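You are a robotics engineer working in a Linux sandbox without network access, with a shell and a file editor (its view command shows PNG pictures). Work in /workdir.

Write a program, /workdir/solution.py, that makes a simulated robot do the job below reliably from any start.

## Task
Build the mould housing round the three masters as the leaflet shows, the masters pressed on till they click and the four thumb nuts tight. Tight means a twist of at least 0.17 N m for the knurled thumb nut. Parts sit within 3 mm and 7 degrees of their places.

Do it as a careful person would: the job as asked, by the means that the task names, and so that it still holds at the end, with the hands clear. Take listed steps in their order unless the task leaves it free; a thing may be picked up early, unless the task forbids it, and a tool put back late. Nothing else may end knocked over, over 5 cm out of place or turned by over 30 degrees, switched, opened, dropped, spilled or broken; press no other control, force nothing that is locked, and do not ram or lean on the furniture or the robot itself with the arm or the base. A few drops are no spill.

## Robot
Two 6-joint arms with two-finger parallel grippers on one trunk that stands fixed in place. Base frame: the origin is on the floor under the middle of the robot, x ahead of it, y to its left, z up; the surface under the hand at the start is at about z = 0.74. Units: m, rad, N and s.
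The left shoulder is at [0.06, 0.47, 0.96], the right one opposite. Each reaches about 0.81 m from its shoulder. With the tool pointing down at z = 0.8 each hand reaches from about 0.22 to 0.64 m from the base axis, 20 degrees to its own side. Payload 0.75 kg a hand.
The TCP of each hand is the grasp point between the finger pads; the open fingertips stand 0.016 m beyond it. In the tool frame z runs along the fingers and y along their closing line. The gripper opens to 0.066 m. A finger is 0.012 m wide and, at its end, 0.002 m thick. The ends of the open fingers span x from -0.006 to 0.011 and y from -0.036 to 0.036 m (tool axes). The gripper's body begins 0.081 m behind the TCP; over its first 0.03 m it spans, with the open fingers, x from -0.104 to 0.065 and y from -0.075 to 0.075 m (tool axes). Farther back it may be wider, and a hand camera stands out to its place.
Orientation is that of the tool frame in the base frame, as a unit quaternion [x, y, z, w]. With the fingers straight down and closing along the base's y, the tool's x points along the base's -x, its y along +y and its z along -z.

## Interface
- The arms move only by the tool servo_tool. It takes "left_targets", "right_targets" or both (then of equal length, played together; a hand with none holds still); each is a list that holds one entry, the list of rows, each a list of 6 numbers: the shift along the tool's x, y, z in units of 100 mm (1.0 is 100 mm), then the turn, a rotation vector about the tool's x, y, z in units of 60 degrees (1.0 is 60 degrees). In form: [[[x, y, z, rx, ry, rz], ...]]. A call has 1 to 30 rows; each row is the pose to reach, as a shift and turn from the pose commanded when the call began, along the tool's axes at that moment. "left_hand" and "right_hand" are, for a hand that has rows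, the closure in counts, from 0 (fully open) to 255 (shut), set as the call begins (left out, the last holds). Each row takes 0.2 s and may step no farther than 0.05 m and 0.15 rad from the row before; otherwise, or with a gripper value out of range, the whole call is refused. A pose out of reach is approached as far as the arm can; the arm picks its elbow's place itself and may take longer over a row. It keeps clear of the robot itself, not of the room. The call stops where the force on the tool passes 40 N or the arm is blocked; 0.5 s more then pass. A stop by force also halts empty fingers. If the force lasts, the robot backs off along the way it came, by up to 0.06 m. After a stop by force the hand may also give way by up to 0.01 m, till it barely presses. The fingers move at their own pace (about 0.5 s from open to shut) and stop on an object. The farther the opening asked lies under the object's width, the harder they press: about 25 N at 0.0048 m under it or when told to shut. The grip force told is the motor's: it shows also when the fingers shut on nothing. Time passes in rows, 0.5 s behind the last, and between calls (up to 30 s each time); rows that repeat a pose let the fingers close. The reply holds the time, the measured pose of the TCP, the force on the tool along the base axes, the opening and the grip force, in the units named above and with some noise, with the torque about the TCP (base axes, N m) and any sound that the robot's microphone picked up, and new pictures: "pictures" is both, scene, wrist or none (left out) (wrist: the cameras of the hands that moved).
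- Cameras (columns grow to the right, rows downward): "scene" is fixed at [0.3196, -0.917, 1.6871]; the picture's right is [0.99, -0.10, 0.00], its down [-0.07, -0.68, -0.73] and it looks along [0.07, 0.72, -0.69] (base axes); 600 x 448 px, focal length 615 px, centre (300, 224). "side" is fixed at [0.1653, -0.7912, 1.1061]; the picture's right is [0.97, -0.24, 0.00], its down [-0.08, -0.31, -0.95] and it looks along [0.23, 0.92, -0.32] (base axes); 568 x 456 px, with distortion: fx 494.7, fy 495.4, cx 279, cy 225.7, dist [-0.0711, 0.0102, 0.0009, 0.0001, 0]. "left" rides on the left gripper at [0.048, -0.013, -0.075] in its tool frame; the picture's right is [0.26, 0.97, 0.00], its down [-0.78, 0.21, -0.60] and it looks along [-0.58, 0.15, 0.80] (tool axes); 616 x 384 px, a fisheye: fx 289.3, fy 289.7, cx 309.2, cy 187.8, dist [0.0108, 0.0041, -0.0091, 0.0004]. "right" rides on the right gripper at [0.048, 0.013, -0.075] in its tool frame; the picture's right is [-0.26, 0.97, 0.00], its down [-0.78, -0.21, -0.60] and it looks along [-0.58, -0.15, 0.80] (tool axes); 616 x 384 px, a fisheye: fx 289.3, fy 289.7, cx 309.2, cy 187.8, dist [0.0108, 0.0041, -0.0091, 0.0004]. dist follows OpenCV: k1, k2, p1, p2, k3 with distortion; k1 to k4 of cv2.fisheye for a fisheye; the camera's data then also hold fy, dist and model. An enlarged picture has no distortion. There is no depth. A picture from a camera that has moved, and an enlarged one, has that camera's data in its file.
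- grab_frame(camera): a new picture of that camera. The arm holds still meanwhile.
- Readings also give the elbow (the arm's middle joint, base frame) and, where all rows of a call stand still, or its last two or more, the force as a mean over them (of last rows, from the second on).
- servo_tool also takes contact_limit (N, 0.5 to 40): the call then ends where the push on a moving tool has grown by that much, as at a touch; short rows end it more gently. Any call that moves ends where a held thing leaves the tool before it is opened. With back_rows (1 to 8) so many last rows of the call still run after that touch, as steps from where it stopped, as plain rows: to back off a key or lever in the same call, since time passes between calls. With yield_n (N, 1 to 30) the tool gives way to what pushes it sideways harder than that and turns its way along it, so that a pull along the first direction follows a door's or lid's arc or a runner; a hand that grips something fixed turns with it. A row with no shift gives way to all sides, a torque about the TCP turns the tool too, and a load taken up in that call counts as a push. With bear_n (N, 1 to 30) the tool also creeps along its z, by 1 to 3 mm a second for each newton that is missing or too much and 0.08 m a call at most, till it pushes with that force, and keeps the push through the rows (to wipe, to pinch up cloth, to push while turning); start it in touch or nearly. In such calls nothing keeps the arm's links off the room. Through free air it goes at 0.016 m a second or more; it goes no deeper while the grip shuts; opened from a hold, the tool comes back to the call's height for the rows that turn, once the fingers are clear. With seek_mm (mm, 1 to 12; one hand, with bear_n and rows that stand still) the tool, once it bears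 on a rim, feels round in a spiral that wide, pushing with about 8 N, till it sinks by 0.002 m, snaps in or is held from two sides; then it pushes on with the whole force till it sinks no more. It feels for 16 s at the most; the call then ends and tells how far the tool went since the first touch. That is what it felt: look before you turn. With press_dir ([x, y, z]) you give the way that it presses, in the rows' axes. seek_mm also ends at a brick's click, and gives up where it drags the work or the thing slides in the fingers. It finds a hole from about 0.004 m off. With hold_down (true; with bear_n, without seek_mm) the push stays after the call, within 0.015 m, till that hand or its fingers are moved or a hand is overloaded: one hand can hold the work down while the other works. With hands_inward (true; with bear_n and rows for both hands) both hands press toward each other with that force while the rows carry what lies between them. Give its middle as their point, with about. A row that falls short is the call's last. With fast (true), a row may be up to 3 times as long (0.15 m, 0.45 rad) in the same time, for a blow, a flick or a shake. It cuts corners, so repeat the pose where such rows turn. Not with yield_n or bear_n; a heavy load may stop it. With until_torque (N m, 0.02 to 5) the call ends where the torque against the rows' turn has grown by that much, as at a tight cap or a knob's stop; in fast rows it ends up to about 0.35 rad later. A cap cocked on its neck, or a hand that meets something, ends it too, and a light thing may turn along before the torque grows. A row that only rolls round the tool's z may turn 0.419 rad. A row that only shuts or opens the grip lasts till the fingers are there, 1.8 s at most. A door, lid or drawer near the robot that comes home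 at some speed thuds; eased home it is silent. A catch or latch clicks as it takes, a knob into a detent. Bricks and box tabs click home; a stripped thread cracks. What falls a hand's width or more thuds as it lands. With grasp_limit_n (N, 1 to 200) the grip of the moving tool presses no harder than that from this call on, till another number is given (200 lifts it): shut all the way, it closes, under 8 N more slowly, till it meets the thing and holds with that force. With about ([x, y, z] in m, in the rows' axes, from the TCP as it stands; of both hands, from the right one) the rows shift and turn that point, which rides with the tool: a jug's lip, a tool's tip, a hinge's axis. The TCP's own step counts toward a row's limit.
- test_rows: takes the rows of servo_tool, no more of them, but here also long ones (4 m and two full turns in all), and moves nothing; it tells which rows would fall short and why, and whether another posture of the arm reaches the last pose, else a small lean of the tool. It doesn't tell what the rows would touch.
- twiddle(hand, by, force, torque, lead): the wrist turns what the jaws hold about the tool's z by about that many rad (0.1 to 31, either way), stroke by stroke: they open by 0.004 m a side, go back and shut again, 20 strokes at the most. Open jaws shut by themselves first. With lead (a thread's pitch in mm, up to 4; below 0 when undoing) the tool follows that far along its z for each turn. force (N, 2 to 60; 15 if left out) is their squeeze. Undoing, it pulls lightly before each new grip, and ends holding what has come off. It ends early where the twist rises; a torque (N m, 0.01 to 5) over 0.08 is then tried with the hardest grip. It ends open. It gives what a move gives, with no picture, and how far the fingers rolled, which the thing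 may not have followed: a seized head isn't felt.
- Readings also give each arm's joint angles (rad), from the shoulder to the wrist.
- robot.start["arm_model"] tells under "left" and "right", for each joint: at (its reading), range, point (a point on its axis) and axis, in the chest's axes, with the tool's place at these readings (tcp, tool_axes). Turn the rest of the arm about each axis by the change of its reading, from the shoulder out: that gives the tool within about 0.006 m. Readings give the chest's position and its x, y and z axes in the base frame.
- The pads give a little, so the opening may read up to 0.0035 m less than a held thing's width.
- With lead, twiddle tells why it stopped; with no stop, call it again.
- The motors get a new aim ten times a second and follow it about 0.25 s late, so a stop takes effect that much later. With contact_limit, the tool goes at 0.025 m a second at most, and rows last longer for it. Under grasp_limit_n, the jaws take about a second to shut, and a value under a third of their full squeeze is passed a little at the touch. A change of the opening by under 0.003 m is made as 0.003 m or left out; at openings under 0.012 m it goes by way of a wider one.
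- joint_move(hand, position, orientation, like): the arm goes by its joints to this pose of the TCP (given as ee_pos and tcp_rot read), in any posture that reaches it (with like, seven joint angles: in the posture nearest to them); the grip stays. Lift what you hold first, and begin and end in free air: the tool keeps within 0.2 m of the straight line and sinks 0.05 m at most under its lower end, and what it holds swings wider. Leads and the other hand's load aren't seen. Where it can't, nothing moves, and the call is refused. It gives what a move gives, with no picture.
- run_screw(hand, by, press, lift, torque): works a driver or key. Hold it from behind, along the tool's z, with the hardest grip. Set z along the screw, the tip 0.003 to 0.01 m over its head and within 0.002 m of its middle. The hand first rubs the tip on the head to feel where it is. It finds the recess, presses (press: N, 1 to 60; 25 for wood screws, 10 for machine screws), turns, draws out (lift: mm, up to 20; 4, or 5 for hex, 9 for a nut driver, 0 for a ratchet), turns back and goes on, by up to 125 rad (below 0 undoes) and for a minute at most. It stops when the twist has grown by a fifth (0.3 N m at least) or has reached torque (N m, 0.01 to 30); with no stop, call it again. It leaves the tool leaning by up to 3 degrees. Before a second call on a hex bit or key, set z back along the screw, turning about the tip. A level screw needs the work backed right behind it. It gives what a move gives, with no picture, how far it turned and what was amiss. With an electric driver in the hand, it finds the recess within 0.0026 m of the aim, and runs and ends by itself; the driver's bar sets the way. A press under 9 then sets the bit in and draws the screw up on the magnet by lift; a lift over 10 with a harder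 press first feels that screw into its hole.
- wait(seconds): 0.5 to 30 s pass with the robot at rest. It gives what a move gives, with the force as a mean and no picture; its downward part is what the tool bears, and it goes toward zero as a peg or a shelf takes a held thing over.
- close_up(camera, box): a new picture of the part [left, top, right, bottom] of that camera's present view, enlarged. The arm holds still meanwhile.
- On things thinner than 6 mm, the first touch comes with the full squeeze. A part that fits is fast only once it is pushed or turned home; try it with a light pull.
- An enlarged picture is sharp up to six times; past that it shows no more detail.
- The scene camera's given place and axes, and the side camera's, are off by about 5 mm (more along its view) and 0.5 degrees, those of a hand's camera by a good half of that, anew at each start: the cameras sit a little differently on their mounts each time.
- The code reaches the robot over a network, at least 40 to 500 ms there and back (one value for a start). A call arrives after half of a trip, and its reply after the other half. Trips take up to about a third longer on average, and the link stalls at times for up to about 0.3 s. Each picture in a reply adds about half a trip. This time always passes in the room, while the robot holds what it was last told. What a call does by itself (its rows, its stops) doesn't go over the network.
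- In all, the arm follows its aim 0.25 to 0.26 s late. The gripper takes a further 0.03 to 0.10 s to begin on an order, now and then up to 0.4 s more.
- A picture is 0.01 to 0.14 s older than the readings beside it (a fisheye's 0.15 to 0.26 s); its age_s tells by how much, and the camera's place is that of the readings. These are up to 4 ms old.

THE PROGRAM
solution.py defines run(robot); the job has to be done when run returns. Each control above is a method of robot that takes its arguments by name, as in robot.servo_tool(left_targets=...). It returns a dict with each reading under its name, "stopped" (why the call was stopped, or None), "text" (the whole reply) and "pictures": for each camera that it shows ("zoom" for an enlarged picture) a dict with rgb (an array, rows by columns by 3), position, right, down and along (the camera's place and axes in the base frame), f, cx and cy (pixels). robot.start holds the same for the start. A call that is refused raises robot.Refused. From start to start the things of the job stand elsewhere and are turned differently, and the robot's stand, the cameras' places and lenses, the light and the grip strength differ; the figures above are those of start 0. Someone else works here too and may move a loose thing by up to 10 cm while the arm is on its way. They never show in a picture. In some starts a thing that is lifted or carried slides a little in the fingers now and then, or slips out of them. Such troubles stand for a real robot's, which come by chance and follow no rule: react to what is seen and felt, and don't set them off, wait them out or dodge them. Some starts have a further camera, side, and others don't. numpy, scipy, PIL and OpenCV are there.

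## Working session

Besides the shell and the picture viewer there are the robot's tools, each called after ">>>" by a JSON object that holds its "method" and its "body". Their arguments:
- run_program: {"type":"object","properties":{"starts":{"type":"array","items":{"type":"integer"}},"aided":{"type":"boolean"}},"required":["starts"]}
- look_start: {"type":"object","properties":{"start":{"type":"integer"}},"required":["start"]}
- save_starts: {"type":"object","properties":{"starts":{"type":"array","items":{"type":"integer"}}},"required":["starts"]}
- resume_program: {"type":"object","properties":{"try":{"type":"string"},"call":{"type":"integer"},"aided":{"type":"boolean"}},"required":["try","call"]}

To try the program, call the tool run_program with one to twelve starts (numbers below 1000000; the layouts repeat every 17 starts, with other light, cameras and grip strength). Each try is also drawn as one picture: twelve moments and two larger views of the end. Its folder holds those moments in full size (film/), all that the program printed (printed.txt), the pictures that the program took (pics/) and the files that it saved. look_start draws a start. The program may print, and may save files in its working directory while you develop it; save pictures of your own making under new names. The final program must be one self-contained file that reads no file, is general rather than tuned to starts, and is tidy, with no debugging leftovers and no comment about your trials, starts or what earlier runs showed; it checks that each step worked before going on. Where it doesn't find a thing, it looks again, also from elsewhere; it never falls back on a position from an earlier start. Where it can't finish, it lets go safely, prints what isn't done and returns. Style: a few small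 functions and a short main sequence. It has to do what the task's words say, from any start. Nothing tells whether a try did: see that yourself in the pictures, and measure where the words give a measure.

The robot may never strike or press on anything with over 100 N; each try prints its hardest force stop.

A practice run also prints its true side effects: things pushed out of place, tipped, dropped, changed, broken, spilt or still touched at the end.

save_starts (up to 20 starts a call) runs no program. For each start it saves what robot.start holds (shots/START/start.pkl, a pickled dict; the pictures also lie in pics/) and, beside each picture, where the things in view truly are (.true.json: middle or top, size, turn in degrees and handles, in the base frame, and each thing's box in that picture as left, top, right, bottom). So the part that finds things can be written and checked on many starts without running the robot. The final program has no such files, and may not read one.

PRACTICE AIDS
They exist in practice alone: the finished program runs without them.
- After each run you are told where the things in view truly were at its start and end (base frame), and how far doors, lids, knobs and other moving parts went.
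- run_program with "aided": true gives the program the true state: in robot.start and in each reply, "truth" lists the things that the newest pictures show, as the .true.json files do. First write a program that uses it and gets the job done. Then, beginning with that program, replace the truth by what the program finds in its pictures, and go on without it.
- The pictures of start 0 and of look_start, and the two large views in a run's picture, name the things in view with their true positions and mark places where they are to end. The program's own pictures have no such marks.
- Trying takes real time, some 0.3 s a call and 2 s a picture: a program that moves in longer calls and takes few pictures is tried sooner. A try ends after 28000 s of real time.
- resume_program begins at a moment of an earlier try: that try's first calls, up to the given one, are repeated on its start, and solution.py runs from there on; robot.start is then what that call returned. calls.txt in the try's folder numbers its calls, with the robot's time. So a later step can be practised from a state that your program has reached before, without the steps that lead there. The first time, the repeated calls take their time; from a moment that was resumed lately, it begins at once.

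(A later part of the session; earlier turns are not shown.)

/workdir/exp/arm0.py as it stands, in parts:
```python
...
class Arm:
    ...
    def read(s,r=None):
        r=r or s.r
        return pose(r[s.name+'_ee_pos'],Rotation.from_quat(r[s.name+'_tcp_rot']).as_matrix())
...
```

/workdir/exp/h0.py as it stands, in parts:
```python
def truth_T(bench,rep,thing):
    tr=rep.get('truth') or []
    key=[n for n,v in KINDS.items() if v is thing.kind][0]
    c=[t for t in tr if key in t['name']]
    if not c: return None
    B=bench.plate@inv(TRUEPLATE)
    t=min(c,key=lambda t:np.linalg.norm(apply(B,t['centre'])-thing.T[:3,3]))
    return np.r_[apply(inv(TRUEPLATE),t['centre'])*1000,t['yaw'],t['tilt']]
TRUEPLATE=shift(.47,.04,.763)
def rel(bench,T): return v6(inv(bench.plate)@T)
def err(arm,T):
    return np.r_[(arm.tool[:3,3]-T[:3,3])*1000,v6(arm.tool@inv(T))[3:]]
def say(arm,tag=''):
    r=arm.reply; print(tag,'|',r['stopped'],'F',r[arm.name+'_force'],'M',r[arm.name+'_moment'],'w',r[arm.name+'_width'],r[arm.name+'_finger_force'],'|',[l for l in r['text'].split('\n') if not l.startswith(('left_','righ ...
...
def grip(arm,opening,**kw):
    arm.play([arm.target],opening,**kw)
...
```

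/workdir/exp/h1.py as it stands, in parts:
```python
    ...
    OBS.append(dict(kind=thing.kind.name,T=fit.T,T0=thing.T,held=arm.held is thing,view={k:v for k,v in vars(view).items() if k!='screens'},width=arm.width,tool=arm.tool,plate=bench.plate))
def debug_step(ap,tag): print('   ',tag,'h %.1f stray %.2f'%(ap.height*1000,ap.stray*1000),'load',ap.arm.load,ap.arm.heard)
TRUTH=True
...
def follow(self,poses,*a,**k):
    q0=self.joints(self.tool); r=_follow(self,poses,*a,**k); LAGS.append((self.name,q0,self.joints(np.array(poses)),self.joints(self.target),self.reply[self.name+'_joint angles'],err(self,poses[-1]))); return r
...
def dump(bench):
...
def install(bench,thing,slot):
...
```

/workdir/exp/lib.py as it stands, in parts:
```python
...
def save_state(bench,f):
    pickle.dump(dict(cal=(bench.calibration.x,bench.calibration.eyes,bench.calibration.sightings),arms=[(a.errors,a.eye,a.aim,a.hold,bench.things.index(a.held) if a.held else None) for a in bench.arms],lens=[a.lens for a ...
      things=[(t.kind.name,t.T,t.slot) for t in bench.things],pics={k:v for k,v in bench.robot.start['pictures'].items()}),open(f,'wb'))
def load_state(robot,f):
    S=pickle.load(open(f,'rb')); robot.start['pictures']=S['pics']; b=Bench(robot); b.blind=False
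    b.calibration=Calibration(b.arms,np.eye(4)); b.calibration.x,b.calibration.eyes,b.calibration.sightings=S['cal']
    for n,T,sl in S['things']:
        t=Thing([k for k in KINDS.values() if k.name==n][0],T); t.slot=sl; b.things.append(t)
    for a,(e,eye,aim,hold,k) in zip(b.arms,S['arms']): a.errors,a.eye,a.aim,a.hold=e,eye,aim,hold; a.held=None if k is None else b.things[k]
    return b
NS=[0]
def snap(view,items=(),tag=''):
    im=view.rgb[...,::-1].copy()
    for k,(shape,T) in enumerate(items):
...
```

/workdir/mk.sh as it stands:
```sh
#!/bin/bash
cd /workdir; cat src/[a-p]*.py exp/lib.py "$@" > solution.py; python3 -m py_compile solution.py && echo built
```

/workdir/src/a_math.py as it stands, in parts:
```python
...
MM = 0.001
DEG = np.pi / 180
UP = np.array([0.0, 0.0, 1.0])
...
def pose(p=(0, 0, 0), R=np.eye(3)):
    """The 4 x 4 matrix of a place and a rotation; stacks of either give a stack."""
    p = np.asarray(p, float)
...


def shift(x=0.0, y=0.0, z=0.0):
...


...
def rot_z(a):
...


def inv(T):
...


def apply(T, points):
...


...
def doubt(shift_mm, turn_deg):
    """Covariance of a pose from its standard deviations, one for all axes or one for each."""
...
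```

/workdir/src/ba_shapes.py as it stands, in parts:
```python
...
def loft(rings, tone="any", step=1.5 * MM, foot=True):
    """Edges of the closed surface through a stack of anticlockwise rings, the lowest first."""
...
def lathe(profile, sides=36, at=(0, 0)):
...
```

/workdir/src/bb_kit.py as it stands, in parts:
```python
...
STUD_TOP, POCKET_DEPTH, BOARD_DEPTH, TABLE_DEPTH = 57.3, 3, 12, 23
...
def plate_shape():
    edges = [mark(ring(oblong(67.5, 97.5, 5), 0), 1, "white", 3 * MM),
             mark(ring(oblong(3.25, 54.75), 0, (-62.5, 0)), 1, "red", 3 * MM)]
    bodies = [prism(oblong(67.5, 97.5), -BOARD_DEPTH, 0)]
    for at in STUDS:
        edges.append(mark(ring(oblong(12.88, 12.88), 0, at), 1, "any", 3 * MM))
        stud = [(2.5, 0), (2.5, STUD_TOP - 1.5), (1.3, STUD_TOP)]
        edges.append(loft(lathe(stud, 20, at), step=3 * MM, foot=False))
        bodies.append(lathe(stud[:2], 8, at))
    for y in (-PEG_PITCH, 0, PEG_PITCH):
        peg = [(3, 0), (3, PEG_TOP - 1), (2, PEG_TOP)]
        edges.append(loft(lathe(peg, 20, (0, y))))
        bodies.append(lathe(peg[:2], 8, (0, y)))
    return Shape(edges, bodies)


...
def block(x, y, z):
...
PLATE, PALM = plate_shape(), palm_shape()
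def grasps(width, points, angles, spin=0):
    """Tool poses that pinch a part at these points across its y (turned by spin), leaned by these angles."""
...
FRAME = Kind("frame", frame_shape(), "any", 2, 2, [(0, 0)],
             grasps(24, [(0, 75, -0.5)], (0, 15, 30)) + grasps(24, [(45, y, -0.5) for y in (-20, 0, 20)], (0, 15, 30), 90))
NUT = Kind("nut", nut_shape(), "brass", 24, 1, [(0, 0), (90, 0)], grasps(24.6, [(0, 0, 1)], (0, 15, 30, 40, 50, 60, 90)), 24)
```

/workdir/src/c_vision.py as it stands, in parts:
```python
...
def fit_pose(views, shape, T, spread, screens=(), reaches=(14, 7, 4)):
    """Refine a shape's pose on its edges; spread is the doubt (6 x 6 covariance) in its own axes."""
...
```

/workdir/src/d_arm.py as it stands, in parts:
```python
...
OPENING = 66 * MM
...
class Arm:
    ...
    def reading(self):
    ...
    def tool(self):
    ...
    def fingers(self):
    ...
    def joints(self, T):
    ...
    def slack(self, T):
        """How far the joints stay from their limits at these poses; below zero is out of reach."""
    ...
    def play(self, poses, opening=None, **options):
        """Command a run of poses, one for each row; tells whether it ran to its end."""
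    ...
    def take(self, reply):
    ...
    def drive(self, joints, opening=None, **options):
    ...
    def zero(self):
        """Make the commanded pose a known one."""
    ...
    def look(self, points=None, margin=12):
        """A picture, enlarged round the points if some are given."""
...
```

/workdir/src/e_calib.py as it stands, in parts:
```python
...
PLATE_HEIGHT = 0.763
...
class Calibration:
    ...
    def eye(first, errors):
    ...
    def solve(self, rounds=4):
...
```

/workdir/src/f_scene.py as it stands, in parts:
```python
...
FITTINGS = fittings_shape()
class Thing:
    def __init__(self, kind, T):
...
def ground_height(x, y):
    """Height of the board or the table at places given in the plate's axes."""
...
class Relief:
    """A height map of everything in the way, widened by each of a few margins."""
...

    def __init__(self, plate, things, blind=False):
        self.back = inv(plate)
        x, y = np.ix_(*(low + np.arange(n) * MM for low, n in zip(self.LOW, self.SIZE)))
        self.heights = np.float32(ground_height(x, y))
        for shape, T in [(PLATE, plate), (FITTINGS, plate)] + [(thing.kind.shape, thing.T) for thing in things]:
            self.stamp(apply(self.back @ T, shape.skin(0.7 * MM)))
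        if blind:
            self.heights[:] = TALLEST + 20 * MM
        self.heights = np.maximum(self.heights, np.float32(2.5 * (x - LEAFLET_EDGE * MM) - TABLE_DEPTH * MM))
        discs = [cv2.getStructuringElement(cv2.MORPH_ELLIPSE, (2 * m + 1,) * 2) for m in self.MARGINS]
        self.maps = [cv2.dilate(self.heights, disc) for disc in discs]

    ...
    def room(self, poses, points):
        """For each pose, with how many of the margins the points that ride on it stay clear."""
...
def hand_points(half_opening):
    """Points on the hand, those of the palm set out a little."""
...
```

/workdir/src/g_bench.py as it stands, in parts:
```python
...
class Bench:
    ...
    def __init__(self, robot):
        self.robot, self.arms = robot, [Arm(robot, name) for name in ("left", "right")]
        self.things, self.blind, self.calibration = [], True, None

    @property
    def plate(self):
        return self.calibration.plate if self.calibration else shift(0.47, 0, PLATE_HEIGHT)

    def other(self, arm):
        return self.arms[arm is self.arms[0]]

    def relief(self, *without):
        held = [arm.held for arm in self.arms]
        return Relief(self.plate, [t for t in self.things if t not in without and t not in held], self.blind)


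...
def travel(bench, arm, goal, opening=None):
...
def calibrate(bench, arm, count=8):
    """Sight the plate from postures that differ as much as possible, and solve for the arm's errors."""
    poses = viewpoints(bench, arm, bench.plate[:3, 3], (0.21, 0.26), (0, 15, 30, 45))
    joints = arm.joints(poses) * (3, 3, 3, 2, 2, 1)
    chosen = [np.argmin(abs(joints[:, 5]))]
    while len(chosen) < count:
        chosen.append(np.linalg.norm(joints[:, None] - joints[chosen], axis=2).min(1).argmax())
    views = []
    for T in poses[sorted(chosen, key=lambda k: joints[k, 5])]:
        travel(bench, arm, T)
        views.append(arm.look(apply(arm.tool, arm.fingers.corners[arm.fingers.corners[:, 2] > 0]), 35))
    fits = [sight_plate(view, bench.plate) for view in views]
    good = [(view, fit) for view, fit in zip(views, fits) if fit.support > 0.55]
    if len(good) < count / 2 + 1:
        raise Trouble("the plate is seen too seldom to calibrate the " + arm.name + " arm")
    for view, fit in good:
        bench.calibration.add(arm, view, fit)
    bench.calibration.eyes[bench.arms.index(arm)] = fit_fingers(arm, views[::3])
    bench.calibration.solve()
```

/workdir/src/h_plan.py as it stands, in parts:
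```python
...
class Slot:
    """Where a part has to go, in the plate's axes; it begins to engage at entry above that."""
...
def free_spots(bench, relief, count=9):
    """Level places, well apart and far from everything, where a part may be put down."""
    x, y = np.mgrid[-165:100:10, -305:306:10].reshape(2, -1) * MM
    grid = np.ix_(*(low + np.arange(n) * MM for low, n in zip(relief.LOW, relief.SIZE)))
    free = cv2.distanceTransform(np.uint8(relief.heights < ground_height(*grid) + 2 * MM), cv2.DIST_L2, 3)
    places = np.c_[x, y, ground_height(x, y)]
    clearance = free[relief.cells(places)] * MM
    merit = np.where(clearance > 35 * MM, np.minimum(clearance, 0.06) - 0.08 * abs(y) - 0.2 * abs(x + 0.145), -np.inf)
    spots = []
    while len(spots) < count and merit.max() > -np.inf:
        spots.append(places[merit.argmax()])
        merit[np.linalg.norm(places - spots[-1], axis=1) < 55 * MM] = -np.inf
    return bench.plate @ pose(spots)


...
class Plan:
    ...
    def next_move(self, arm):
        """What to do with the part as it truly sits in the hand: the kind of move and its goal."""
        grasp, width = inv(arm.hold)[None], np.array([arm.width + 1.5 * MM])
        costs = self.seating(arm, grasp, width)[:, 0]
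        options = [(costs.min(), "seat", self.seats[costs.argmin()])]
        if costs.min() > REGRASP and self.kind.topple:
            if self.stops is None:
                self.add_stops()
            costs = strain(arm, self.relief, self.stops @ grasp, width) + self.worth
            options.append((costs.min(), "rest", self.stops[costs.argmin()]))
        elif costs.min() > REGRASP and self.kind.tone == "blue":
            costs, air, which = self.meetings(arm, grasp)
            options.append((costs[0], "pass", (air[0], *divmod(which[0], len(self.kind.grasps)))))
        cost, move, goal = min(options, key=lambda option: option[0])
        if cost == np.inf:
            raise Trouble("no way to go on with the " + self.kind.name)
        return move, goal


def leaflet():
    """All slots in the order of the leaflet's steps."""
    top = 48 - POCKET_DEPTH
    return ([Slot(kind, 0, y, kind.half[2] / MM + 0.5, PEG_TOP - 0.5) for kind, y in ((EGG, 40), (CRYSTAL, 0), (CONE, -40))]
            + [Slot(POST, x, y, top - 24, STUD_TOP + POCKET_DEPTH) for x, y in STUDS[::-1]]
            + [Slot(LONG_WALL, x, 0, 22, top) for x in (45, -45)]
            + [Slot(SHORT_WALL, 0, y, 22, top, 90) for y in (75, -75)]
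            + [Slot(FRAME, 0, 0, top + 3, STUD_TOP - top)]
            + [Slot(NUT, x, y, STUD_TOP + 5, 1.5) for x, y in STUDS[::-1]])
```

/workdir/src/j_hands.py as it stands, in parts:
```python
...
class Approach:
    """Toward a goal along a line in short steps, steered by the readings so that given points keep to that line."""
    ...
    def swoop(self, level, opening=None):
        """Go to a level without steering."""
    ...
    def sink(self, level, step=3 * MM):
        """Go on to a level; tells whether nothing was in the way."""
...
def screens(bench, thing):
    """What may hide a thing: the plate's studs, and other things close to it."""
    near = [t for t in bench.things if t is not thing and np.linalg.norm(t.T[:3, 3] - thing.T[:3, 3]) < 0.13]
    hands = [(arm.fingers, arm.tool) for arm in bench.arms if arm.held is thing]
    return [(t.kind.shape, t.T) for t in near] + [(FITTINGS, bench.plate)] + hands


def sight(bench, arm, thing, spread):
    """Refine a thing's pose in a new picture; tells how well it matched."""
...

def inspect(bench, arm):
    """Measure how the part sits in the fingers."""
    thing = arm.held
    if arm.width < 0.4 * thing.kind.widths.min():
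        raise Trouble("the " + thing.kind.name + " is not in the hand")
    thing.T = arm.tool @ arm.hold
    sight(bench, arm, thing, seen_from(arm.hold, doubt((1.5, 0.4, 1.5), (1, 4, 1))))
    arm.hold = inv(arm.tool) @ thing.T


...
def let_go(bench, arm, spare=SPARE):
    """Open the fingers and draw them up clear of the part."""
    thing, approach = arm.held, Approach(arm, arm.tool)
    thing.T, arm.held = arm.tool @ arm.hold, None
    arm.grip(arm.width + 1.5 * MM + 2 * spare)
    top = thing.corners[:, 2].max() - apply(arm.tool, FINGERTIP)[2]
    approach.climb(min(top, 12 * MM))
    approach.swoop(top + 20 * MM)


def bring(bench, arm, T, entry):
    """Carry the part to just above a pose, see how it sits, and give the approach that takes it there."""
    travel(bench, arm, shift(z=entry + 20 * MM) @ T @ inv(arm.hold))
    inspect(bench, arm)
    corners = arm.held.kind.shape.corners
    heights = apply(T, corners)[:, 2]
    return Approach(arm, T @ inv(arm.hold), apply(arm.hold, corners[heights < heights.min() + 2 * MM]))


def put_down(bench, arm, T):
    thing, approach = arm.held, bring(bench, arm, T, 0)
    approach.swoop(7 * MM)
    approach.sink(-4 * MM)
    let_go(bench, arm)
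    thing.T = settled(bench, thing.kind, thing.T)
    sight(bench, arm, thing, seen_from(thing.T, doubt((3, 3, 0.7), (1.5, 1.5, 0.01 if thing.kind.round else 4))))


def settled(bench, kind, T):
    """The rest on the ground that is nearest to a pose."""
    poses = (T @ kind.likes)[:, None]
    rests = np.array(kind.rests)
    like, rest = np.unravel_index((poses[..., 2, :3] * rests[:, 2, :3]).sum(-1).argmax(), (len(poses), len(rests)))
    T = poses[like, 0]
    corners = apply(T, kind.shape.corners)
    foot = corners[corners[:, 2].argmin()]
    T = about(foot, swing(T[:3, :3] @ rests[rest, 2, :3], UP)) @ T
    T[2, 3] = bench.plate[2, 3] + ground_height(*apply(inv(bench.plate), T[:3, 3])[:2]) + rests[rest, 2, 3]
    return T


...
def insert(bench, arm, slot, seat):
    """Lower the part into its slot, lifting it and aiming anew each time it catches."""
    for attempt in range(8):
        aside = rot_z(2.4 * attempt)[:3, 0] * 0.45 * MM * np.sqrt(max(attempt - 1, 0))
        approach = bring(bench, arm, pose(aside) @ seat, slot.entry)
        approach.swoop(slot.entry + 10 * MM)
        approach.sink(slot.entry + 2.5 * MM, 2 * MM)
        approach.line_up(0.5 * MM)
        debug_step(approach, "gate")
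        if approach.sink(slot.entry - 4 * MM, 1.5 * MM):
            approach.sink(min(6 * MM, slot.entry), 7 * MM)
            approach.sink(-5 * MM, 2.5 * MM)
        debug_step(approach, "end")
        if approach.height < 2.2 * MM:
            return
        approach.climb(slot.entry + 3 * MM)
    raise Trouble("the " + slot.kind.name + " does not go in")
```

View /workdir/runs/017_start5/film.png

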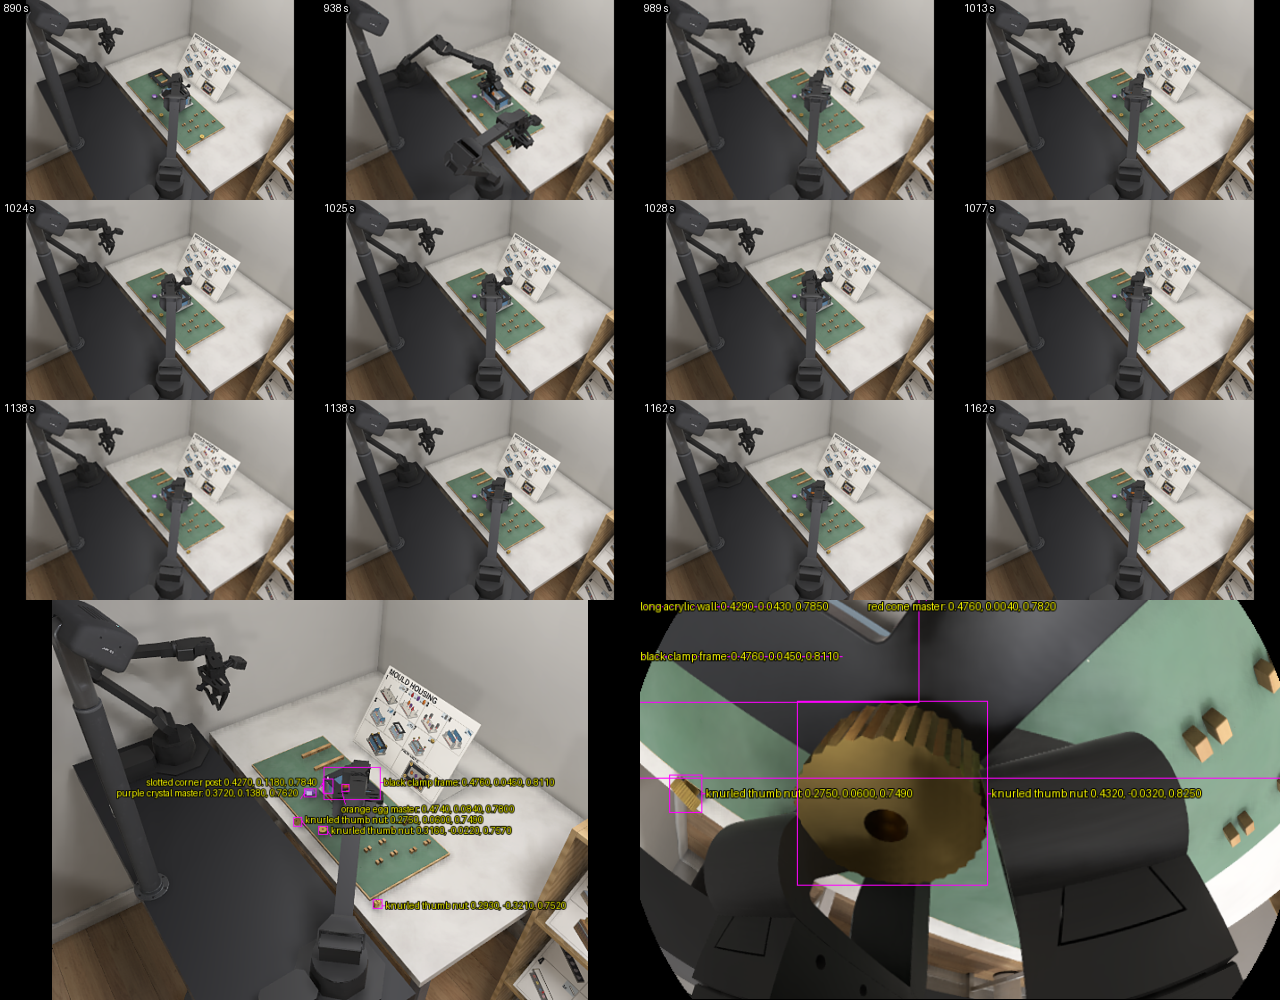

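```bash
cd /workdir
cat > exp/e9.py <<'EOF'
def tr_all(bench,tag=''):
    r=bench.robot.grab_frame(camera='scene'); print('   truth',tag,[(t['name'][:13],np.round((np.array(t['centre'])-TRUEPLATE[:3,3])*1000).tolist(),t['yaw']) for t in r['truth'] if ('nut' in t['name'] and t['centre'][2]>.8) or 'frame' in t['name']])
def run(robot):
    bench=load_state(robot,'/workdir/runs/016_start5/state.pkl'); L,R=bench.arms
    arm=R; n=arm.held
    try:
        C=apply(bench.plate,(-.045,-.075,0))
        arm.grip(36*MM); arm.held=None; tr_all(bench,'open')
        Approach(arm,arm.tool).swoop(25*MM); tr_all(bench,'up')
        N=pose(C+UP*.062)@rot_z(np.arange(36)*10*DEG)@NUT.grasps[0]
        G=N[np.argmin(abs(arm.joints(N)[:,5]+2.7))]; print(arm.joints(G))
        travel(bench,arm,shift(z=25*MM)@G)
        ap=Approach(arm,G); ap.swoop(8*MM); ap.sink(1*MM); debug_step(ap,'at nut')
        q=arm.joints(arm.tool); lag=arm.joints(arm.target)-q; print('lag',lag*1000)
        e6=np.eye(6)[5]
        c=arm.joints(arm.target)+(0,-.008,-.006,0,0,0); arm.drive(c[None].repeat(3,0)); print(err(arm,G))
        def roll(q0,q1,opening=None,**kw):
            n=int(abs(q1-q0)/.4)+1
            rows=[[0,0,0,0,0,(q1-q0)*k/n/(np.pi/3)] for k in range(1,n+1)]
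            if opening is not None: kw['right_hand']=int(255*(1-opening/OPENING))
            arm.take(robot.servo_tool(right_targets=[rows],**kw)); arm.aim=arm.aim@rot_z(q1-q0)
        for k in range(12):
            arm.grip(0); arm.grip(0); say(arm,'shut')
            roll(0,5.3,until_torque=.15); say(arm,'stroke %d'%k); print('   ',rel(bench,arm.tool@inv(NUT.grasps[0])),arm.joints(arm.tool)[5]); tr_all(bench)
            if arm.reply['stopped']: break
            arm.grip(36*MM); print('   ',rel(bench,arm.tool@inv(NUT.grasps[0])))
            roll(0,-5.3); arm.play([shift(z=-.6*MM)@arm.target]); say(arm,'back');print('   ',rel(bench,arm.tool@inv(NUT.grasps[0])))
        for k in range(2):
            arm.take(robot.wait(seconds=.5)); say(arm,'wait'); print(arm.joints(arm.tool)[5])
    finally: dump(bench)
EOF
./mk.sh exp/h0.py exp/h1.py exp/e9.py
```

```text
built
```

>>> {"method": "resume_program", "body": {"try": "016_start5", "call": 756, "aided": true}}

```text
start 5: the program ran to its end; ended at 1143 s after 65 calls; force stops 0; side effects: mh nut2 is still touched; picture: runs/018_start5/film.png
truly, at the start (base frame, m): slotted corner post middle [0.367, 0.268, 0.775], turned 154.0 degrees; slotted corner post middle [0.292, 0.23, 0.775], turned 177.0 degrees; slotted corner post middle [0.311, 0.42, 0.752], turned -179.0 degrees; slotted corner post middle [0.304, 0.182, 0.775], turned -175.0 degrees; long acrylic wall middle [0.55, -0.185, 0.773], turned -90.0 degrees; long acrylic wall middle [0.495, -0.185, 0.773], turned -90.0 degrees; short acrylic wall middle [0.44, -0.185, 0.773], turned -90.0 degrees; short acrylic wall middle [0.385, -0.185, 0.773], turned -90.0 degrees; black clamp frame middle [0.51, 0.27, 0.766],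 turned -90.0 degrees; orange egg master middle [0.335, 0.02, 0.768], turned -90.0 degrees; purple crystal master middle [0.371, 0.137, 0.762], turned -35.0 degrees; red cone master middle [0.335, 0.08, 0.769], turned -90.0 degrees; knurled thumb nut middle [0.315, -0.022, 0.757], turned -150.0 degrees; knurled thumb nut middle [0.275, 0.06, 0.749], turned 131.0 degrees; knurled thumb nut middle [0.416, -0.287, 0.757], turned -134.0 degrees; knurled thumb nut middle [0.293, -0.321, 0.752], turned 179.0 degrees
truly, at the end (base frame, m): slotted corner post middle [0.512, -0.037, 0.784], turned -180.0 degrees; slotted corner post middle [0.514, 0.113, 0.784], turned 0.0 degrees; slotted corner post middle [0.423, 0.115, 0.784], turned 179.0 degrees; slotted corner post middle [0.422, -0.036, 0.784], turned -92.0 degrees; long acrylic wall middle [0.512, 0.038, 0.785], turned -91.0 degrees; long acrylic wall middle [0.422, 0.039, 0.785], turned -90.0 degrees; short acrylic wall middle [0.468, 0.113, 0.785], turned -1.0 degrees; short acrylic wall middle [0.467, -0.036, 0.785], turned -180.0 degrees; black clamp frame middle [0.468, 0.039, 0.811], turned -91.0 degrees; orange egg master middle [0.468, 0.079, 0.78], turned -96.0 degrees; purple crystal master middle [0.372, 0.137, 0.762], turned -35.0 degrees; red cone master middle [0.467, -0.002, 0.782], turned -3.0 degrees; knurled thumb nut middle [0.315, -0.022, 0.757], turned -150.0 degrees; knurled thumb nut middle [0.275, 0.06, 0.749], turned 134.0 degrees; knurled thumb nut middle [0.422, -0.036, 0.82], turned -52.0 degrees; knurled thumb nut middle [0.293, -0.321, 0.752], turned 179.0 degrees
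7054986
   truth  [('black clamp f', [-2.0, -1.0, 48.0], -91.0), ('knurled thumb', [-47.0, -77.0, 60.0], -156.0)]
    [-48.49 -71.95  60.68   0.23  -0.1  -92.62]
back | None F [1.4, 3.5, 0.5] M [-0.07, 0.05, -0.07] w 0.0362 0.1 | []
    [ -43.46  -71.84   62.77    0.79    0.59 -149.41]
shut | None F [-4.0, -3.5, 0.0] M [-0.05, -0.06, -0.04] w 0.0235 33.3 | []
stroke 4 | None F [7.3, 8.2, 4.5] M [-0.07, 0.28, 0.11] w 0.0225 33.0 | []
    [-47.92 -70.02  61.86   0.87   0.02 -92.13] 2.517890605308601
   truth  [('black clamp f', [-2.0, -1.0, 48.0], -91.0), ('knurled thumb', [-48.0, -77.0, 59.0], -107.0)]
    [-48.71 -71.7   61.78   0.35   0.03 -92.21]
back | None F [-2.5, -3.0, 0.7] M [-0.07, 0.12, -0.1] w 0.0365 0.0 | []
    [ -44.57  -73.54   62.78    0.63    0.13 -149.42]
shut | None F [-3.2, -4.5, 2.2] M [-0.09, -0.09, 0.03] w 0.0238 33.1 | []
stroke 5 | None F [-3.1, -3.5, 0.1] M [-0.05, 0.23, 0.07] w 0.0238 32.9 | []
    [-47.58 -71.57  62.07   0.48   0.03 -92.46] 2.5208915228418998
   truth  [('black clamp f', [-2.0, -1.0, 48.0], -91.0), ('knurled thumb', [-48.0, -76.0, 58.0], -49.0)]
    [-47.66 -71.38  62.07   0.49   0.02 -92.62]
back | None F [-3.0, -3.3, 1.4] M [-0.13, 0.06, -0.08] w 0.0357 0.0 | []
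    [ -43.97  -73.54   61.88    0.63    0.13 -149.42]
shut | None F [-1.8, -2.9, 1.5] M [-0.14, 0.02, -0.01] w 0.0225 33.4 | []
stroke 6 | None F [2.1, 4.1, 1.1] M [-0.09, 0.15, 0.08] w 0.022 32.4 | []
    [-47.64 -70.04  61.26   0.74   0.02 -92.21] 2.5187100985991036
   truth  [('black clamp f', [-2.0, -1.0, 48.0], -91.0), ('knurled thumb', [-48.0, -76.0, 58.0], 18.0)]
    [-47.4  -69.82  61.16   0.87   0.02 -92.46]
back | None F [-4.0, -4.5, 0.9] M [-0.05, 0.0, -0.05] w 0.036 0.1 | []
    [ -44.37  -72.83   61.68    0.63    0.13 -149.17]
shut | None F [-2.4, -4.0, 1.3] M [0.03, 0.0, -0.03] w 0.0222 32.7 | []
stroke 7 | stopped in row 4 (right hand): the torque grew by the amount asked; the commanded pose is now the measured one F [-4.1, -3.9, -0.7] M [-0.04, 0.09, -0.27] w 0.0222 32.9 | ['stopped in row 4 (right hand): the torque grew by the amount asked; the commanded pose is now the measured one']
    [-42.57 -79.31  61.6   -0.6   -0.09 149.71] -1.7071114056262158
   truth  [('black clamp f', [-2.0, -1.0, 48.0], -91.0), ('knurled thumb', [-48.0, -76.0, 57.0], -52.0)]
wait | None F [-3.4, -3.5, -1.4] M [0.17, -0.05, -0.12] w 0.022 33.0 | []
-1.7135075950238
wait | None F [-3.7, -4.0, -1.4] M [0.19, -0.02, -0.13] w 0.022 32.6 | []
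-1.7154489160594792
```

```bash
cd /workdir; head -42 runs/018_start5/printed.txt | cut -c1-200; tail -4 runs/018_start5/calls.txt
```

```text
   truth open [('black clamp f', [-1.0, 0.0, 48.0], -90.0), ('knurled thumb', [-45.0, -76.0, 62.0], -22.0)]
   truth up [('black clamp f', [-1.0, 0.0, 48.0], -90.0), ('knurled thumb', [-45.0, -76.0, 62.0], -22.0)]
[ 0.88  0.88  0.91  0.    1.33 -2.77]
    at nut h 0.6 stray 0.92 load 0.9 
lag [  0.16  -5.69 -15.8   -1.09   0.78  -5.72]
[ 0.91  0.09  0.47  0.07 -0.34  0.05]
shut | None F [-3.5, -5.1, 0.0] M [0.1, -0.14, -0.03] w 0.0235 33.1 | []
stroke 0 | None F [5.6, 5.2, 4.5] M [-0.2, 0.17, 0.07] w 0.0235 32.9 | []
    [-46.94 -75.45  61.69  -0.16  -0.35 -92.63] 2.521313873622263
   truth  [('black clamp f', [-2.0, -2.0, 48.0], -90.0), ('knurled thumb', [-47.0, -77.0, 62.0], 32.0)]
    [-47.36 -75.1   61.89  -0.16  -0.09 -92.95]
back | None F [4.0, 5.2, 1.0] M [-0.09, 0.01, -0.08] w 0.0355 0.0 | []
    [ -42.16  -74.3    64.58    0.78    0.28 -149.53]
shut | None F [3.6, 4.1, 1.1] M [-0.08, 0.05, -0.09] w 0.0238 33.0 | []
stroke 1 | None F [7.1, 7.7, 3.1] M [-0.16, 0.29, 0.1] w 0.0238 33.1 | []
    [-47.11 -72.22  61.37   0.35  -0.09 -92.14] 2.514835048720426
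   truth  [('black clamp f', [-2.0, -2.0, 48.0], -90.0), ('knurled thumb', [-47.0, -77.0, 61.0], 90.0)]
    [-47.84 -72.88  61.28  -0.03  -0.09 -92.62]
back | None F [0.4, 1.5, 0.3] M [-0.08, 0.05, -0.09] w 0.0357 0.0 | []
    [ -44.02  -73.32   61.88    0.47    0.29 -149.42]
shut | None F [-4.6, -5.3, -0.1] M [0.12, -0.01, -0.09] w 0.0222 32.8 | []
stroke 2 | None F [-3.2, -4.8, 0.1] M [-0.06, 0.05, 0.1] w 0.0222 32.6 | []
    [-47.45 -71.4   61.37   0.48  -0.1  -92.46] 2.522159738983031
   truth  [('black clamp f', [-3.0, -1.0, 48.0], -91.0), ('knurled thumb', [-47.0, -77.0, 60.0], 153.0)]
    [-48.01 -71.92  61.38   0.23   0.03 -92.7 ]
back | None F [3.9, 3.8, -0.1] M [-0.01, 0.0, -0.06] w 0.0362 0.1 | []
    [ -44.3   -73.56   61.48    0.47    0.13 -149.53]
shut | None F [2.6, 2.8, 0.1] M [-0.11, -0.03, -0.03] w 0.0225 32.8 | []
stroke 3 | None F [-3.9, -6.0, 0.6] M [-0.01, 0.12, 0.11] w 0.0222 33.3 | []
    [-47.98 -71.4   60.67   0.48  -0.1  -92.14] 2.5171361617054986
   truth  [('black clamp f', [-2.0, -1.0, 48.0], -91.0), ('knurled thumb', [-47.0, -77.0, 60.0], -156.0)]
    [-48.49 -71.95  60.68   0.23  -0.1  -92.62]
back | None F [1.4, 3.5, 0.5] M [-0.07, 0.05, -0.07] w 0.0362 0.1 | []
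    [ -43.46  -71.84   62.77    0.79    0.59 -149.41]
shut | None F [-4.0, -3.5, 0.0] M [-0.05, -0.06, -0.04] w 0.0235 33.3 | []
stroke 4 | None F [7.3, 8.2, 4.5] M [-0.07, 0.28, 0.11] w 0.0225 33.0 | []
    [-47.92 -70.02  61.86   0.87   0.02 -92.13] 2.517890605308601
   truth  [('black clamp f', [-2.0, -1.0, 48.0], -91.0), ('knurled thumb', [-48.0, -77.0, 59.0], -107.0)]
    [-48.71 -71.7   61.78   0.35   0.03 -92.21]
back | None F [-2.5, -3.0, 0.7] M [-0.07, 0.12, -0.1] w 0.0365 0.0 | []
    [ -44.57  -73.54   62.78    0.63    0.13 -149.42]
shut | None F [-3.2, -4.5, 2.2] M [-0.09, -0.09, 0.03] w 0.0238 33.1 | []
818 1139.0 s servo_tool
819 1139.4 s grab_frame
820 1141.0 s wait
821 1142.4 s wait
```

```bash
cd /workdir; cat > exp/e10.py <<'EOF'
def tr_all(bench,tag=''):
    r=bench.robot.grab_frame(camera='scene'); return [(np.round((np.array(t['centre'])-TRUEPLATE[:3,3])*1000).tolist(),t['yaw']) for t in r['truth'] if ('nut' in t['name'] and t['centre'][2]>.8) or 'frame' in t['name']]
def run(robot):
    bench=load_state(robot,'/workdir/runs/018_start5/state.pkl'); L,R=bench.arms
    arm=R; arm.aim=arm.reading(); q0=arm.joints(arm.tool)[5]; tot=0
    for d in [2]*14+[4]*8+[8]*4+[-2]*5:
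        tot+=d
        arm.take(robot.servo_tool(right_targets=[[[0,0,0,0,0,d/60]]*3]))
        r=arm.reply
        print(tot,'q6 %.1f'%((arm.joints(arm.tool)[5]-q0)/DEG),'Mz',r['right_moment'][2],'w',r['right_width'],r['stopped'],arm.heard,tr_all(bench) if tot%4==0 else '')
    print(r['text'])
EOF
./mk.sh exp/h0.py exp/h1.py exp/e10.py
```

```text
built
```

>>> {"method": "resume_program", "body": {"try": "018_start5", "call": 821, "aided": true}}

```text
start 5: the program ran to its end; ended at 1202 s after 52 calls; force stops 0; side effects: none; picture: runs/019_start5/film.png
truly, at the start (base frame, m): slotted corner post middle [0.367, 0.268, 0.775], turned 154.0 degrees; slotted corner post middle [0.292, 0.23, 0.775], turned 177.0 degrees; slotted corner post middle [0.311, 0.42, 0.752], turned -179.0 degrees; slotted corner post middle [0.304, 0.182, 0.775], turned -175.0 degrees; long acrylic wall middle [0.55, -0.185, 0.773], turned -90.0 degrees; long acrylic wall middle [0.495, -0.185, 0.773], turned -90.0 degrees; short acrylic wall middle [0.44, -0.185, 0.773], turned -90.0 degrees; short acrylic wall middle [0.385, -0.185, 0.773], turned -90.0 degrees; black clamp frame middle [0.51, 0.27, 0.766], turned -90.0 degrees; orange egg master middle [0.335, 0.02, 0.768], turned -90.0 degrees; purple crystal master middle [0.371, 0.137, 0.762], turned -35.0 degrees; red cone master middle [0.335, 0.08, 0.769], turned -90.0 degrees; knurled thumb nut middle [0.315, -0.022, 0.757], turned -150.0 degrees; knurled thumb nut middle [0.275, 0.06, 0.749], turned 131.0 degrees; knurled thumb nut middle [0.416, -0.287, 0.757], turned -134.0 degrees; knurled thumb nut middle [0.293, -0.321, 0.752], turned 179.0 degrees
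truly, at the end (base frame, m): slotted corner post middle [0.511, -0.037, 0.784], turned 180.0 degrees; slotted corner post middle [0.514, 0.113, 0.784], turned 0.0 degrees; slotted corner post middle [0.423, 0.115, 0.784], turned 179.0 degrees; slotted corner post middle [0.421, -0.035, 0.784], turned -92.0 degrees; long acrylic wall middle [0.512, 0.038, 0.785], turned -91.0 degrees; long acrylic wall middle [0.422, 0.039, 0.785], turned -91.0 degrees; short acrylic wall middle [0.467, -0.036, 0.785], turned 180.0 degrees; black clamp frame middle [0.468, 0.039, 0.811], turned -92.0 degrees; orange egg master middle [0.468, 0.079, 0.78], turned -97.0 degrees; purple crystal master middle [0.372, 0.137, 0.762], turned -35.0 degrees; red cone master middle [0.467, -0.001, 0.782], turned -3.0 degrees; knurled thumb nut middle [0.315, -0.022, 0.757], turned -150.0 degrees; knurled thumb nut middle [0.275, 0.06, 0.749], turned 134.0 degrees; knurled thumb nut middle [0.421, -0.036, 0.82], turned -55.0 degrees; knurled thumb nut middle [0.293, -0.321, 0.752], turned 179.0 degrees; mould housing plate middle [0.468, 0.039, 0.786], turned -91.0 degrees
7.0], -55.0)]
22 q6 20.4 Mz 0.06 w 0.0 None  
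24 q6 22.5 Mz 0.07 w 0.0 None  [([-2.0, -1.0, 48.0], -92.0), ([-48.0, -76.0, 57.0], -55.0)]
26 q6 24.5 Mz 0.11 w 0.0 None  
28 q6 26.6 Mz 0.08 w 0.0 None  [([-2.0, -1.0, 48.0], -92.0), ([-49.0, -76.0, 57.0], -55.0)]
32 q6 30.5 Mz 0.09 w 0.0 None  [([-2.0, -1.0, 48.0], -92.0), ([-49.0, -76.0, 57.0], -55.0)]
36 q6 34.7 Mz 0.13 w 0.0 None  [([-2.0, -1.0, 48.0], -92.0), ([-49.0, -76.0, 57.0], -55.0)]
40 q6 38.5 Mz 0.08 w 0.0 None  [([-2.0, -1.0, 48.0], -92.0), ([-49.0, -76.0, 57.0], -55.0)]
44 q6 42.6 Mz 0.11 w 0.0 None  [([-2.0, -1.0, 48.0], -92.0), ([-49.0, -76.0, 57.0], -55.0)]
48 q6 46.5 Mz 0.09 w 0.0 None  [([-2.0, -1.0, 48.0], -92.0), ([-49.0, -76.0, 57.0], -55.0)]
52 q6 50.3 Mz 0.09 w 0.0 None  [([-2.0, -1.0, 48.0], -92.0), ([-49.0, -76.0, 57.0], -55.0)]
56 q6 54.5 Mz 0.09 w 0.0 None  [([-2.0, -1.0, 48.0], -92.0), ([-49.0, -76.0, 57.0], -55.0)]
60 q6 58.8 Mz 0.06 w 0.0 None  [([-2.0, -1.0, 48.0], -92.0), ([-49.0, -76.0, 57.0], -55.0)]
68 q6 66.7 Mz 0.07 w 0.0 None  [([-2.0, -1.0, 48.0], -92.0), ([-49.0, -76.0, 57.0], -55.0)]
76 q6 74.9 Mz 0.09 w 0.0 None  [([-2.0, -1.0, 48.0], -92.0), ([-49.0, -76.0, 57.0], -55.0)]
84 q6 83.0 Mz 0.12 w 0.0 None  [([-2.0, -1.0, 48.0], -92.0), ([-49.0, -76.0, 57.0], -55.0)]
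92 q6 90.5 Mz 0.1 w 0.0 None  [([-2.0, -1.0, 48.0], -92.0), ([-49.0, -76.0, 57.0], -55.0)]
90 q6 89.2 Mz -0.04 w 0.0 None  
88 q6 87.5 Mz -0.09 w 0.0 None  [([-2.0, -1.0, 48.0], -92.0), ([-49.0, -76.0, 57.0], -55.0)]
86 q6 85.5 Mz -0.05 w 0.0 None  
84 q6 83.2 Mz -0.09 w 0.0 None  [([-2.0, -1.0, 48.0], -92.0), ([-49.0, -76.0, 57.0], -55.0)]
82 q6 81.6 Mz -0.08 w 0.0 None  
time: 1201.7
left_ee_pos: [0.2165, 0.4395, 0.9951]
left_tcp_rot: [-0.031, 0.999, -0.016, -0.011]
left_force: [-0.1, 0.4, 0.8]
left_mean force: [-0.2, 0.08, -0.33]
left_moment: [0.0, -0.01, -0.02]
left_width: 0.036
left_finger_force: 0.1
left_joint angles: [0.148, -0.653, 0.0, 2.356, 0.037, 1.456, 0.204]
left_elbow: [-0.0731, 0.49, 1.2349]
right_ee_pos: [0.4308, -0.0419, 0.8416]
right_tcp_rot: [-0.545, 0.839, -0.002, 0.01]
right_force: [-7.0, -7.3, -0.6]
right_mean force: [-6.76, -8.1, -0.73]
right_moment: [0.13, -0.01, -0.08]
right_width: 0.0
right_finger_force: 24.9
right_joint angles: [0.86, 0.881, 0.0, 0.902, -0.01, 1.339, -0.29]
right_elbow: [0.2359, -0.2661, 1.105]
right joints allow a turn about the tool's z of: [3.316, -2.618]
chest position: [0.0001, -0.0001, 0.9601]
chest axes: [[1.0, 0.0, 0.0], [0.0, 1.0, 0.0], [0.0, 0.0, 1.0]]
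```

```bash
cd /workdir; head -12 runs/019_start5/printed.txt | cut -c1-200
```

```text
2 q6 0.8 Mz 0.31 w 0.022 None  
4 q6 2.7 Mz 0.34 w 0.022 None  [([-2.0, -1.0, 48.0], -91.0), ([-48.0, -76.0, 57.0], -53.0)]
6 q6 4.9 Mz 0.33 w 0.0222 None  
8 q6 6.7 Mz 0.36 w 0.0222 None  [([-2.0, -1.0, 48.0], -91.0), ([-48.0, -76.0, 57.0], -54.0)]
10 q6 8.8 Mz 0.33 w 0.0222 None  
12 q6 10.8 Mz 0.33 w 0.0222 None  [([-2.0, -1.0, 48.0], -91.0), ([-48.0, -76.0, 57.0], -55.0)]
14 q6 12.7 Mz 0.34 w 0.0222 None  
16 q6 14.6 Mz 0.32 w 0.0222 None  [([-2.0, -1.0, 48.0], -91.0), ([-48.0, -76.0, 57.0], -55.0)]
18 q6 16.6 Mz 0.25 w 0.0222 None  
20 q6 19.1 Mz 0.01 w 0.0 stopped in row 3 (right hand): the held thing left the tool; the commanded pose is now the measured one  [([-2.0, -1.0, 48.0], -92.0), ([-48.0, -76.0, 57.0], -55.0)]
22 q6 20.4 Mz 0.06 w 0.0 None  
24 q6 22.5 Mz 0.07 w 0.0 None  [([-2.0, -1.0, 48.0], -92.0), ([-48.0, -76.0, 57.0], -55.0)]
```

```bash
cd /workdir
python3 - <<'EOF'
import re
def sub(f,a,b,n=1):
    s=open(f).read(); assert s.count(a)>=1,(f,a); open(f,'w').write(s.replace(a,b) if n==0 else s.replace(a,b,n))
sub('src/bb_kit.py','''        stud = [(2.5, 0), (2.5, STUD_TOP - 1.5), (1.3, STUD_TOP)]
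        edges.append(loft(lathe(stud, 20, at), step=3 * MM, foot=False))
        bodies.append(lathe(stud[:2], 8, at))''','''        stud = [(2.5, 0), (2.5, STUD_TOP - 6), (2.5, STUD_TOP - 1.5), (1.3, STUD_TOP)]
        edges += [loft(lathe(part, 20, at), step=step * MM, foot=False) for part, step in ((stud[:2], 3), (stud[1:], 0.5))]
        bodies.append(lathe(stud[::2], 8, at))''')
sub('src/f_scene.py','''    def __init__(self, plate, things, blind=False):
        self.back = inv(plate)''','''    def __init__(self, board, plate, things, blind=False):
        self.back = inv(board)''')
sub('src/f_scene.py','(FITTINGS, plate)]','(FITTINGS, board)]')
sub('src/g_bench.py','''        self.things, self.blind, self.calibration = [], True, None

    @property
    def plate(self):
        return self.calibration.plate if self.calibration else shift(0.47, 0, PLATE_HEIGHT)
''','''        self.things, self.blind, self.calibration = [], True, None
        self.board = self.plate = shift(0.47, 0, PLATE_HEIGHT)

    def move_plate(self, T):
        for thing in self.things:
            if thing.slot is not None:
                thing.T = T @ inv(self.plate) @ thing.T
        self.plate = T
''')
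sub('src/g_bench.py','Relief(self.plate, [','Relief(self.board, self.plate, [')
sub('src/g_bench.py','''    bench.calibration.solve()''','''    bench.calibration.solve()
    bench.board = bench.plate = bench.calibration.plate''')
sub('src/h_plan.py','return bench.plate @ pose(spots)','return bench.board @ pose(spots)')
sub('src/j_hands.py','[(FITTINGS, bench.plate)]','[(FITTINGS, bench.board)]')
sub('src/j_hands.py','bench.plate[2, 3] + ground_height(*apply(inv(bench.plate), T[:3, 3])[:2])','bench.board[2, 3] + ground_height(*apply(inv(bench.board), T[:3, 3])[:2])')
sub('src/j_hands.py','''def inspect(bench, arm):''','''def track_plate(bench, arm, point, spread=2):
    """Measure anew where the plate stands, as it can slide; the picture is taken round a point of it."""
    view = arm.look(point + block((-35, 35), (-35, 35), (-35, 0)))
    covers = [(thing.kind.shape, thing.T) for thing in bench.things]
    fit = fit_pose([view], PLATE, bench.plate, doubt((spread, spread, 0.02), (0.005, 0.005, spread / 3)), covers, (24, 14, 7, 4))
    debug_plate(bench, view, fit, covers)
    if fit.support > 0.45:
        bench.move_plate(fit.T)
    return fit.support


def inspect(bench, arm):''')
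sub('src/j_hands.py','''    arm.grip(arm.width + 1.5 * MM + 2 * spare)''','''    arm.follow(arm.tool[None], arm.width + 1.5 * MM + 2 * spare, 2)''')
sub('src/j_hands.py','''def bring(bench, arm, T, entry):
    """Carry the part to just above a pose, see how it sits, and give the approach that takes it there."""
    travel(bench, arm, shift(z=entry + 20 * MM) @ T @ inv(arm.hold))
    inspect(bench, arm)
''','''def bring(bench, arm, T, entry):
    """Carry the part to just above a pose and see how it sits in the fingers."""
    travel(bench, arm, shift(z=entry + 20 * MM) @ T @ inv(arm.hold))
    inspect(bench, arm)


def lowering(arm, T):
    """The approach that takes the held part down to a pose, steered by its lowest points."""
''')
sub('src/j_hands.py','''    thing, approach = arm.held, bring(bench, arm, T, 0)
''','''    bring(bench, arm, T, 0)
    thing, approach = arm.held, lowering(arm, T)
''')
sub('src/j_hands.py','''        approach = bring(bench, arm, pose(aside) @ seat, slot.entry)
''','''        bring(bench, arm, bench.plate @ seat, slot.entry)
        track_plate(bench, arm, apply(bench.plate, seat[:3, 3]))
        approach = lowering(arm, pose(aside) @ bench.plate @ seat)
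''')
sub('src/h_plan.py','''options = [(costs.min(), "seat", self.seats[costs.argmin()])]''','''options = [(costs.min(), "seat", self.slot.T @ self.kind.likes[costs.argmin()])]''')
sub('src/h_plan.py','Slot(NUT, x, y, STUD_TOP + 5, 1.5)','Slot(NUT, x, y, STUD_TOP + 4.8, 1.7)')
sub('exp/lib.py','''pickle.dump(dict(cal=''','''pickle.dump(dict(plate=bench.plate,droop=[a.droop for a in bench.arms],cal=''')
sub('exp/lib.py','''    for n,T,sl in S['things']:''','''    b.board=b.calibration.plate; b.plate=S.get('plate',b.board)
    for a,d in zip(b.arms,S.get('droop',[])): a.droop=d
    for n,T,sl in S['things']:''')
sub('exp/lib.py','B=bench.plate@inv(TRUEPLATE)','B=bench.board@inv(TRUEPLATE)')
sub('exp/h0.py','inv(bench.plate)@T','inv(bench.board)@T')
sub('exp/h1.py','def debug_step','''def debug_plate(bench,view,fit,covers):
    view.screens=view.screens+covers; snap(view,[(PLATE,fit.T)],'%d plate'%(NS[0]+1)); print(NS[0],'plate',rel(bench,fit.T),'sup %.2f'%fit.support,fit.count,'sd',np.sqrt(np.diag(np.linalg.inv(fit.information[:2,:2]+np.eye(2))))*1000)
def tr_all(bench,tag=''):
    r=bench.robot.grab_frame(camera='scene'); return [(np.round((np.array(t['centre'])-TRUEPLATE[:3,3])*1000).tolist(),t['yaw']) for t in r['truth'] if ('nut' in t['name'] and t['centre'][2]>.8) or 'frame' in t['name']]
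def debug_step''')
EOF
cat > src/k_nuts.py <<'EOF'


# ---------------------------------------------------------------- screwing the nuts down

PITCH, NUT_SEAT, ARC_STEP = 0.8 * MM, 57.5 * MM, 5 * DEG


def longest_run(flags):
    edges = np.flatnonzero(np.diff(np.r_[0, flags, 0])).reshape(-1, 2)
    return slice(*max(edges, key=np.ptp, default=(0, 0)))


def stroke_arc(bench, arm, thing):
    """The longest clockwise sweep of grasps round a nut's axis that an arm can make, relative to the nut's middle."""
    relief, best = bench.relief(thing), (0, None)
    seated = shift(*thing.T[:2, 3], bench.plate[2, 3] + NUT_SEAT)
    for grasp, _, lean in grasps(0, [(0, 0, 0.5)], (0, 15, 30, 40, 50, 60)):
        arc = rot_z(-np.arange(144) * ARC_STEP) @ grasp @ shift(0 if lean else 3 * MM)
        fine = np.minimum(arm.slack(seated @ arc), arm.slack(shift(z=25 * MM) @ seated @ arc)) > 0.08
        fine &= relief.room(shift(z=-1.5 * MM) @ seated @ arc, hand_points(19)) == 3
        fine[1:] &= abs(np.diff(arm.joints(seated @ arc), axis=0)).max(1) < 0.2
        arc = arc[longest_run(fine)]
        merit = len(arc) * (1 - lean / 150)
        if merit > best[0]:
            best = merit, arc
    return best
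EOF
cat > exp/e11.py <<'EOF'
def run(robot):
    bench=load_state(robot,'/workdir/runs/018_start5/state.pkl'); L,R=bench.arms
    arm=R; arm.aim=arm.reading()
    try:
        S=leaflet(); N=[t for t in bench.things if t.kind is NUT]
        n0=min(N,key=lambda t:-t.T[2,3]); n0.slot=0; n0.T=bench.plate@shift(-.045,-.075,.0575)
        for t in bench.things:
            if t.kind is FRAME: t.slot=0
        arm.zero(); arm.grip(40*MM); Approach(arm,arm.tool).swoop(40*MM)
        track_plate(bench,arm,n0.T[:3,3],4); print(tr_all(bench))
        n=min(N,key=lambda t:np.linalg.norm(t.T[:2,3]-(.315,-.022)))
        arm=install(bench,n,S[12]); print(rel(bench,arm.tool@arm.hold),tr_all(bench))
        let_go(bench,arm); n.slot=0; sight(bench,arm,n,doubt((1.5,1.5,1),(1,1,.01)))
        for a in bench.arms:
            m,arc=stroke_arc(bench,a,n); print(a.name,m,None if arc is None else (len(arc),np.arccos(-arc[0,2,2])/DEG))
        P=pose(n.T[:3,3]+25*MM*UP)@arc
        print(arm.joints(P[::3]))
        travel(bench,arm,P[0],38*MM)
        for rep in range(2):
            for Q in (P,P[::-1]):
                for part in np.array_split(Q[1:],5):
                    arm.follow(part); print(err(arm,part[-1]),arm.reply[arm.name+'_force'],arm.reply[arm.name+'_moment'])
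                print()
        for rep in range(2):
            for Q in (P,P[::-1]):
                arm.follow(Q[1:]); print(err(arm,Q[-1]),arm.reply[arm.name+'_force'],arm.reply[arm.name+'_moment'])
    finally: dump(bench)
EOF
./mk.sh exp/h0.py exp/h1.py exp/e11.py; tail -1 runs/019_start5/calls.txt
```

```text
built
873 1201.7 s servo_toolTraceback (most recent call last):
  File "<stdin>", line 74, in <module>
  File "<stdin>", line 3, in sub
AssertionError: ('exp/lib.py', 'B=bench.plate@inv(TRUEPLATE)')
```

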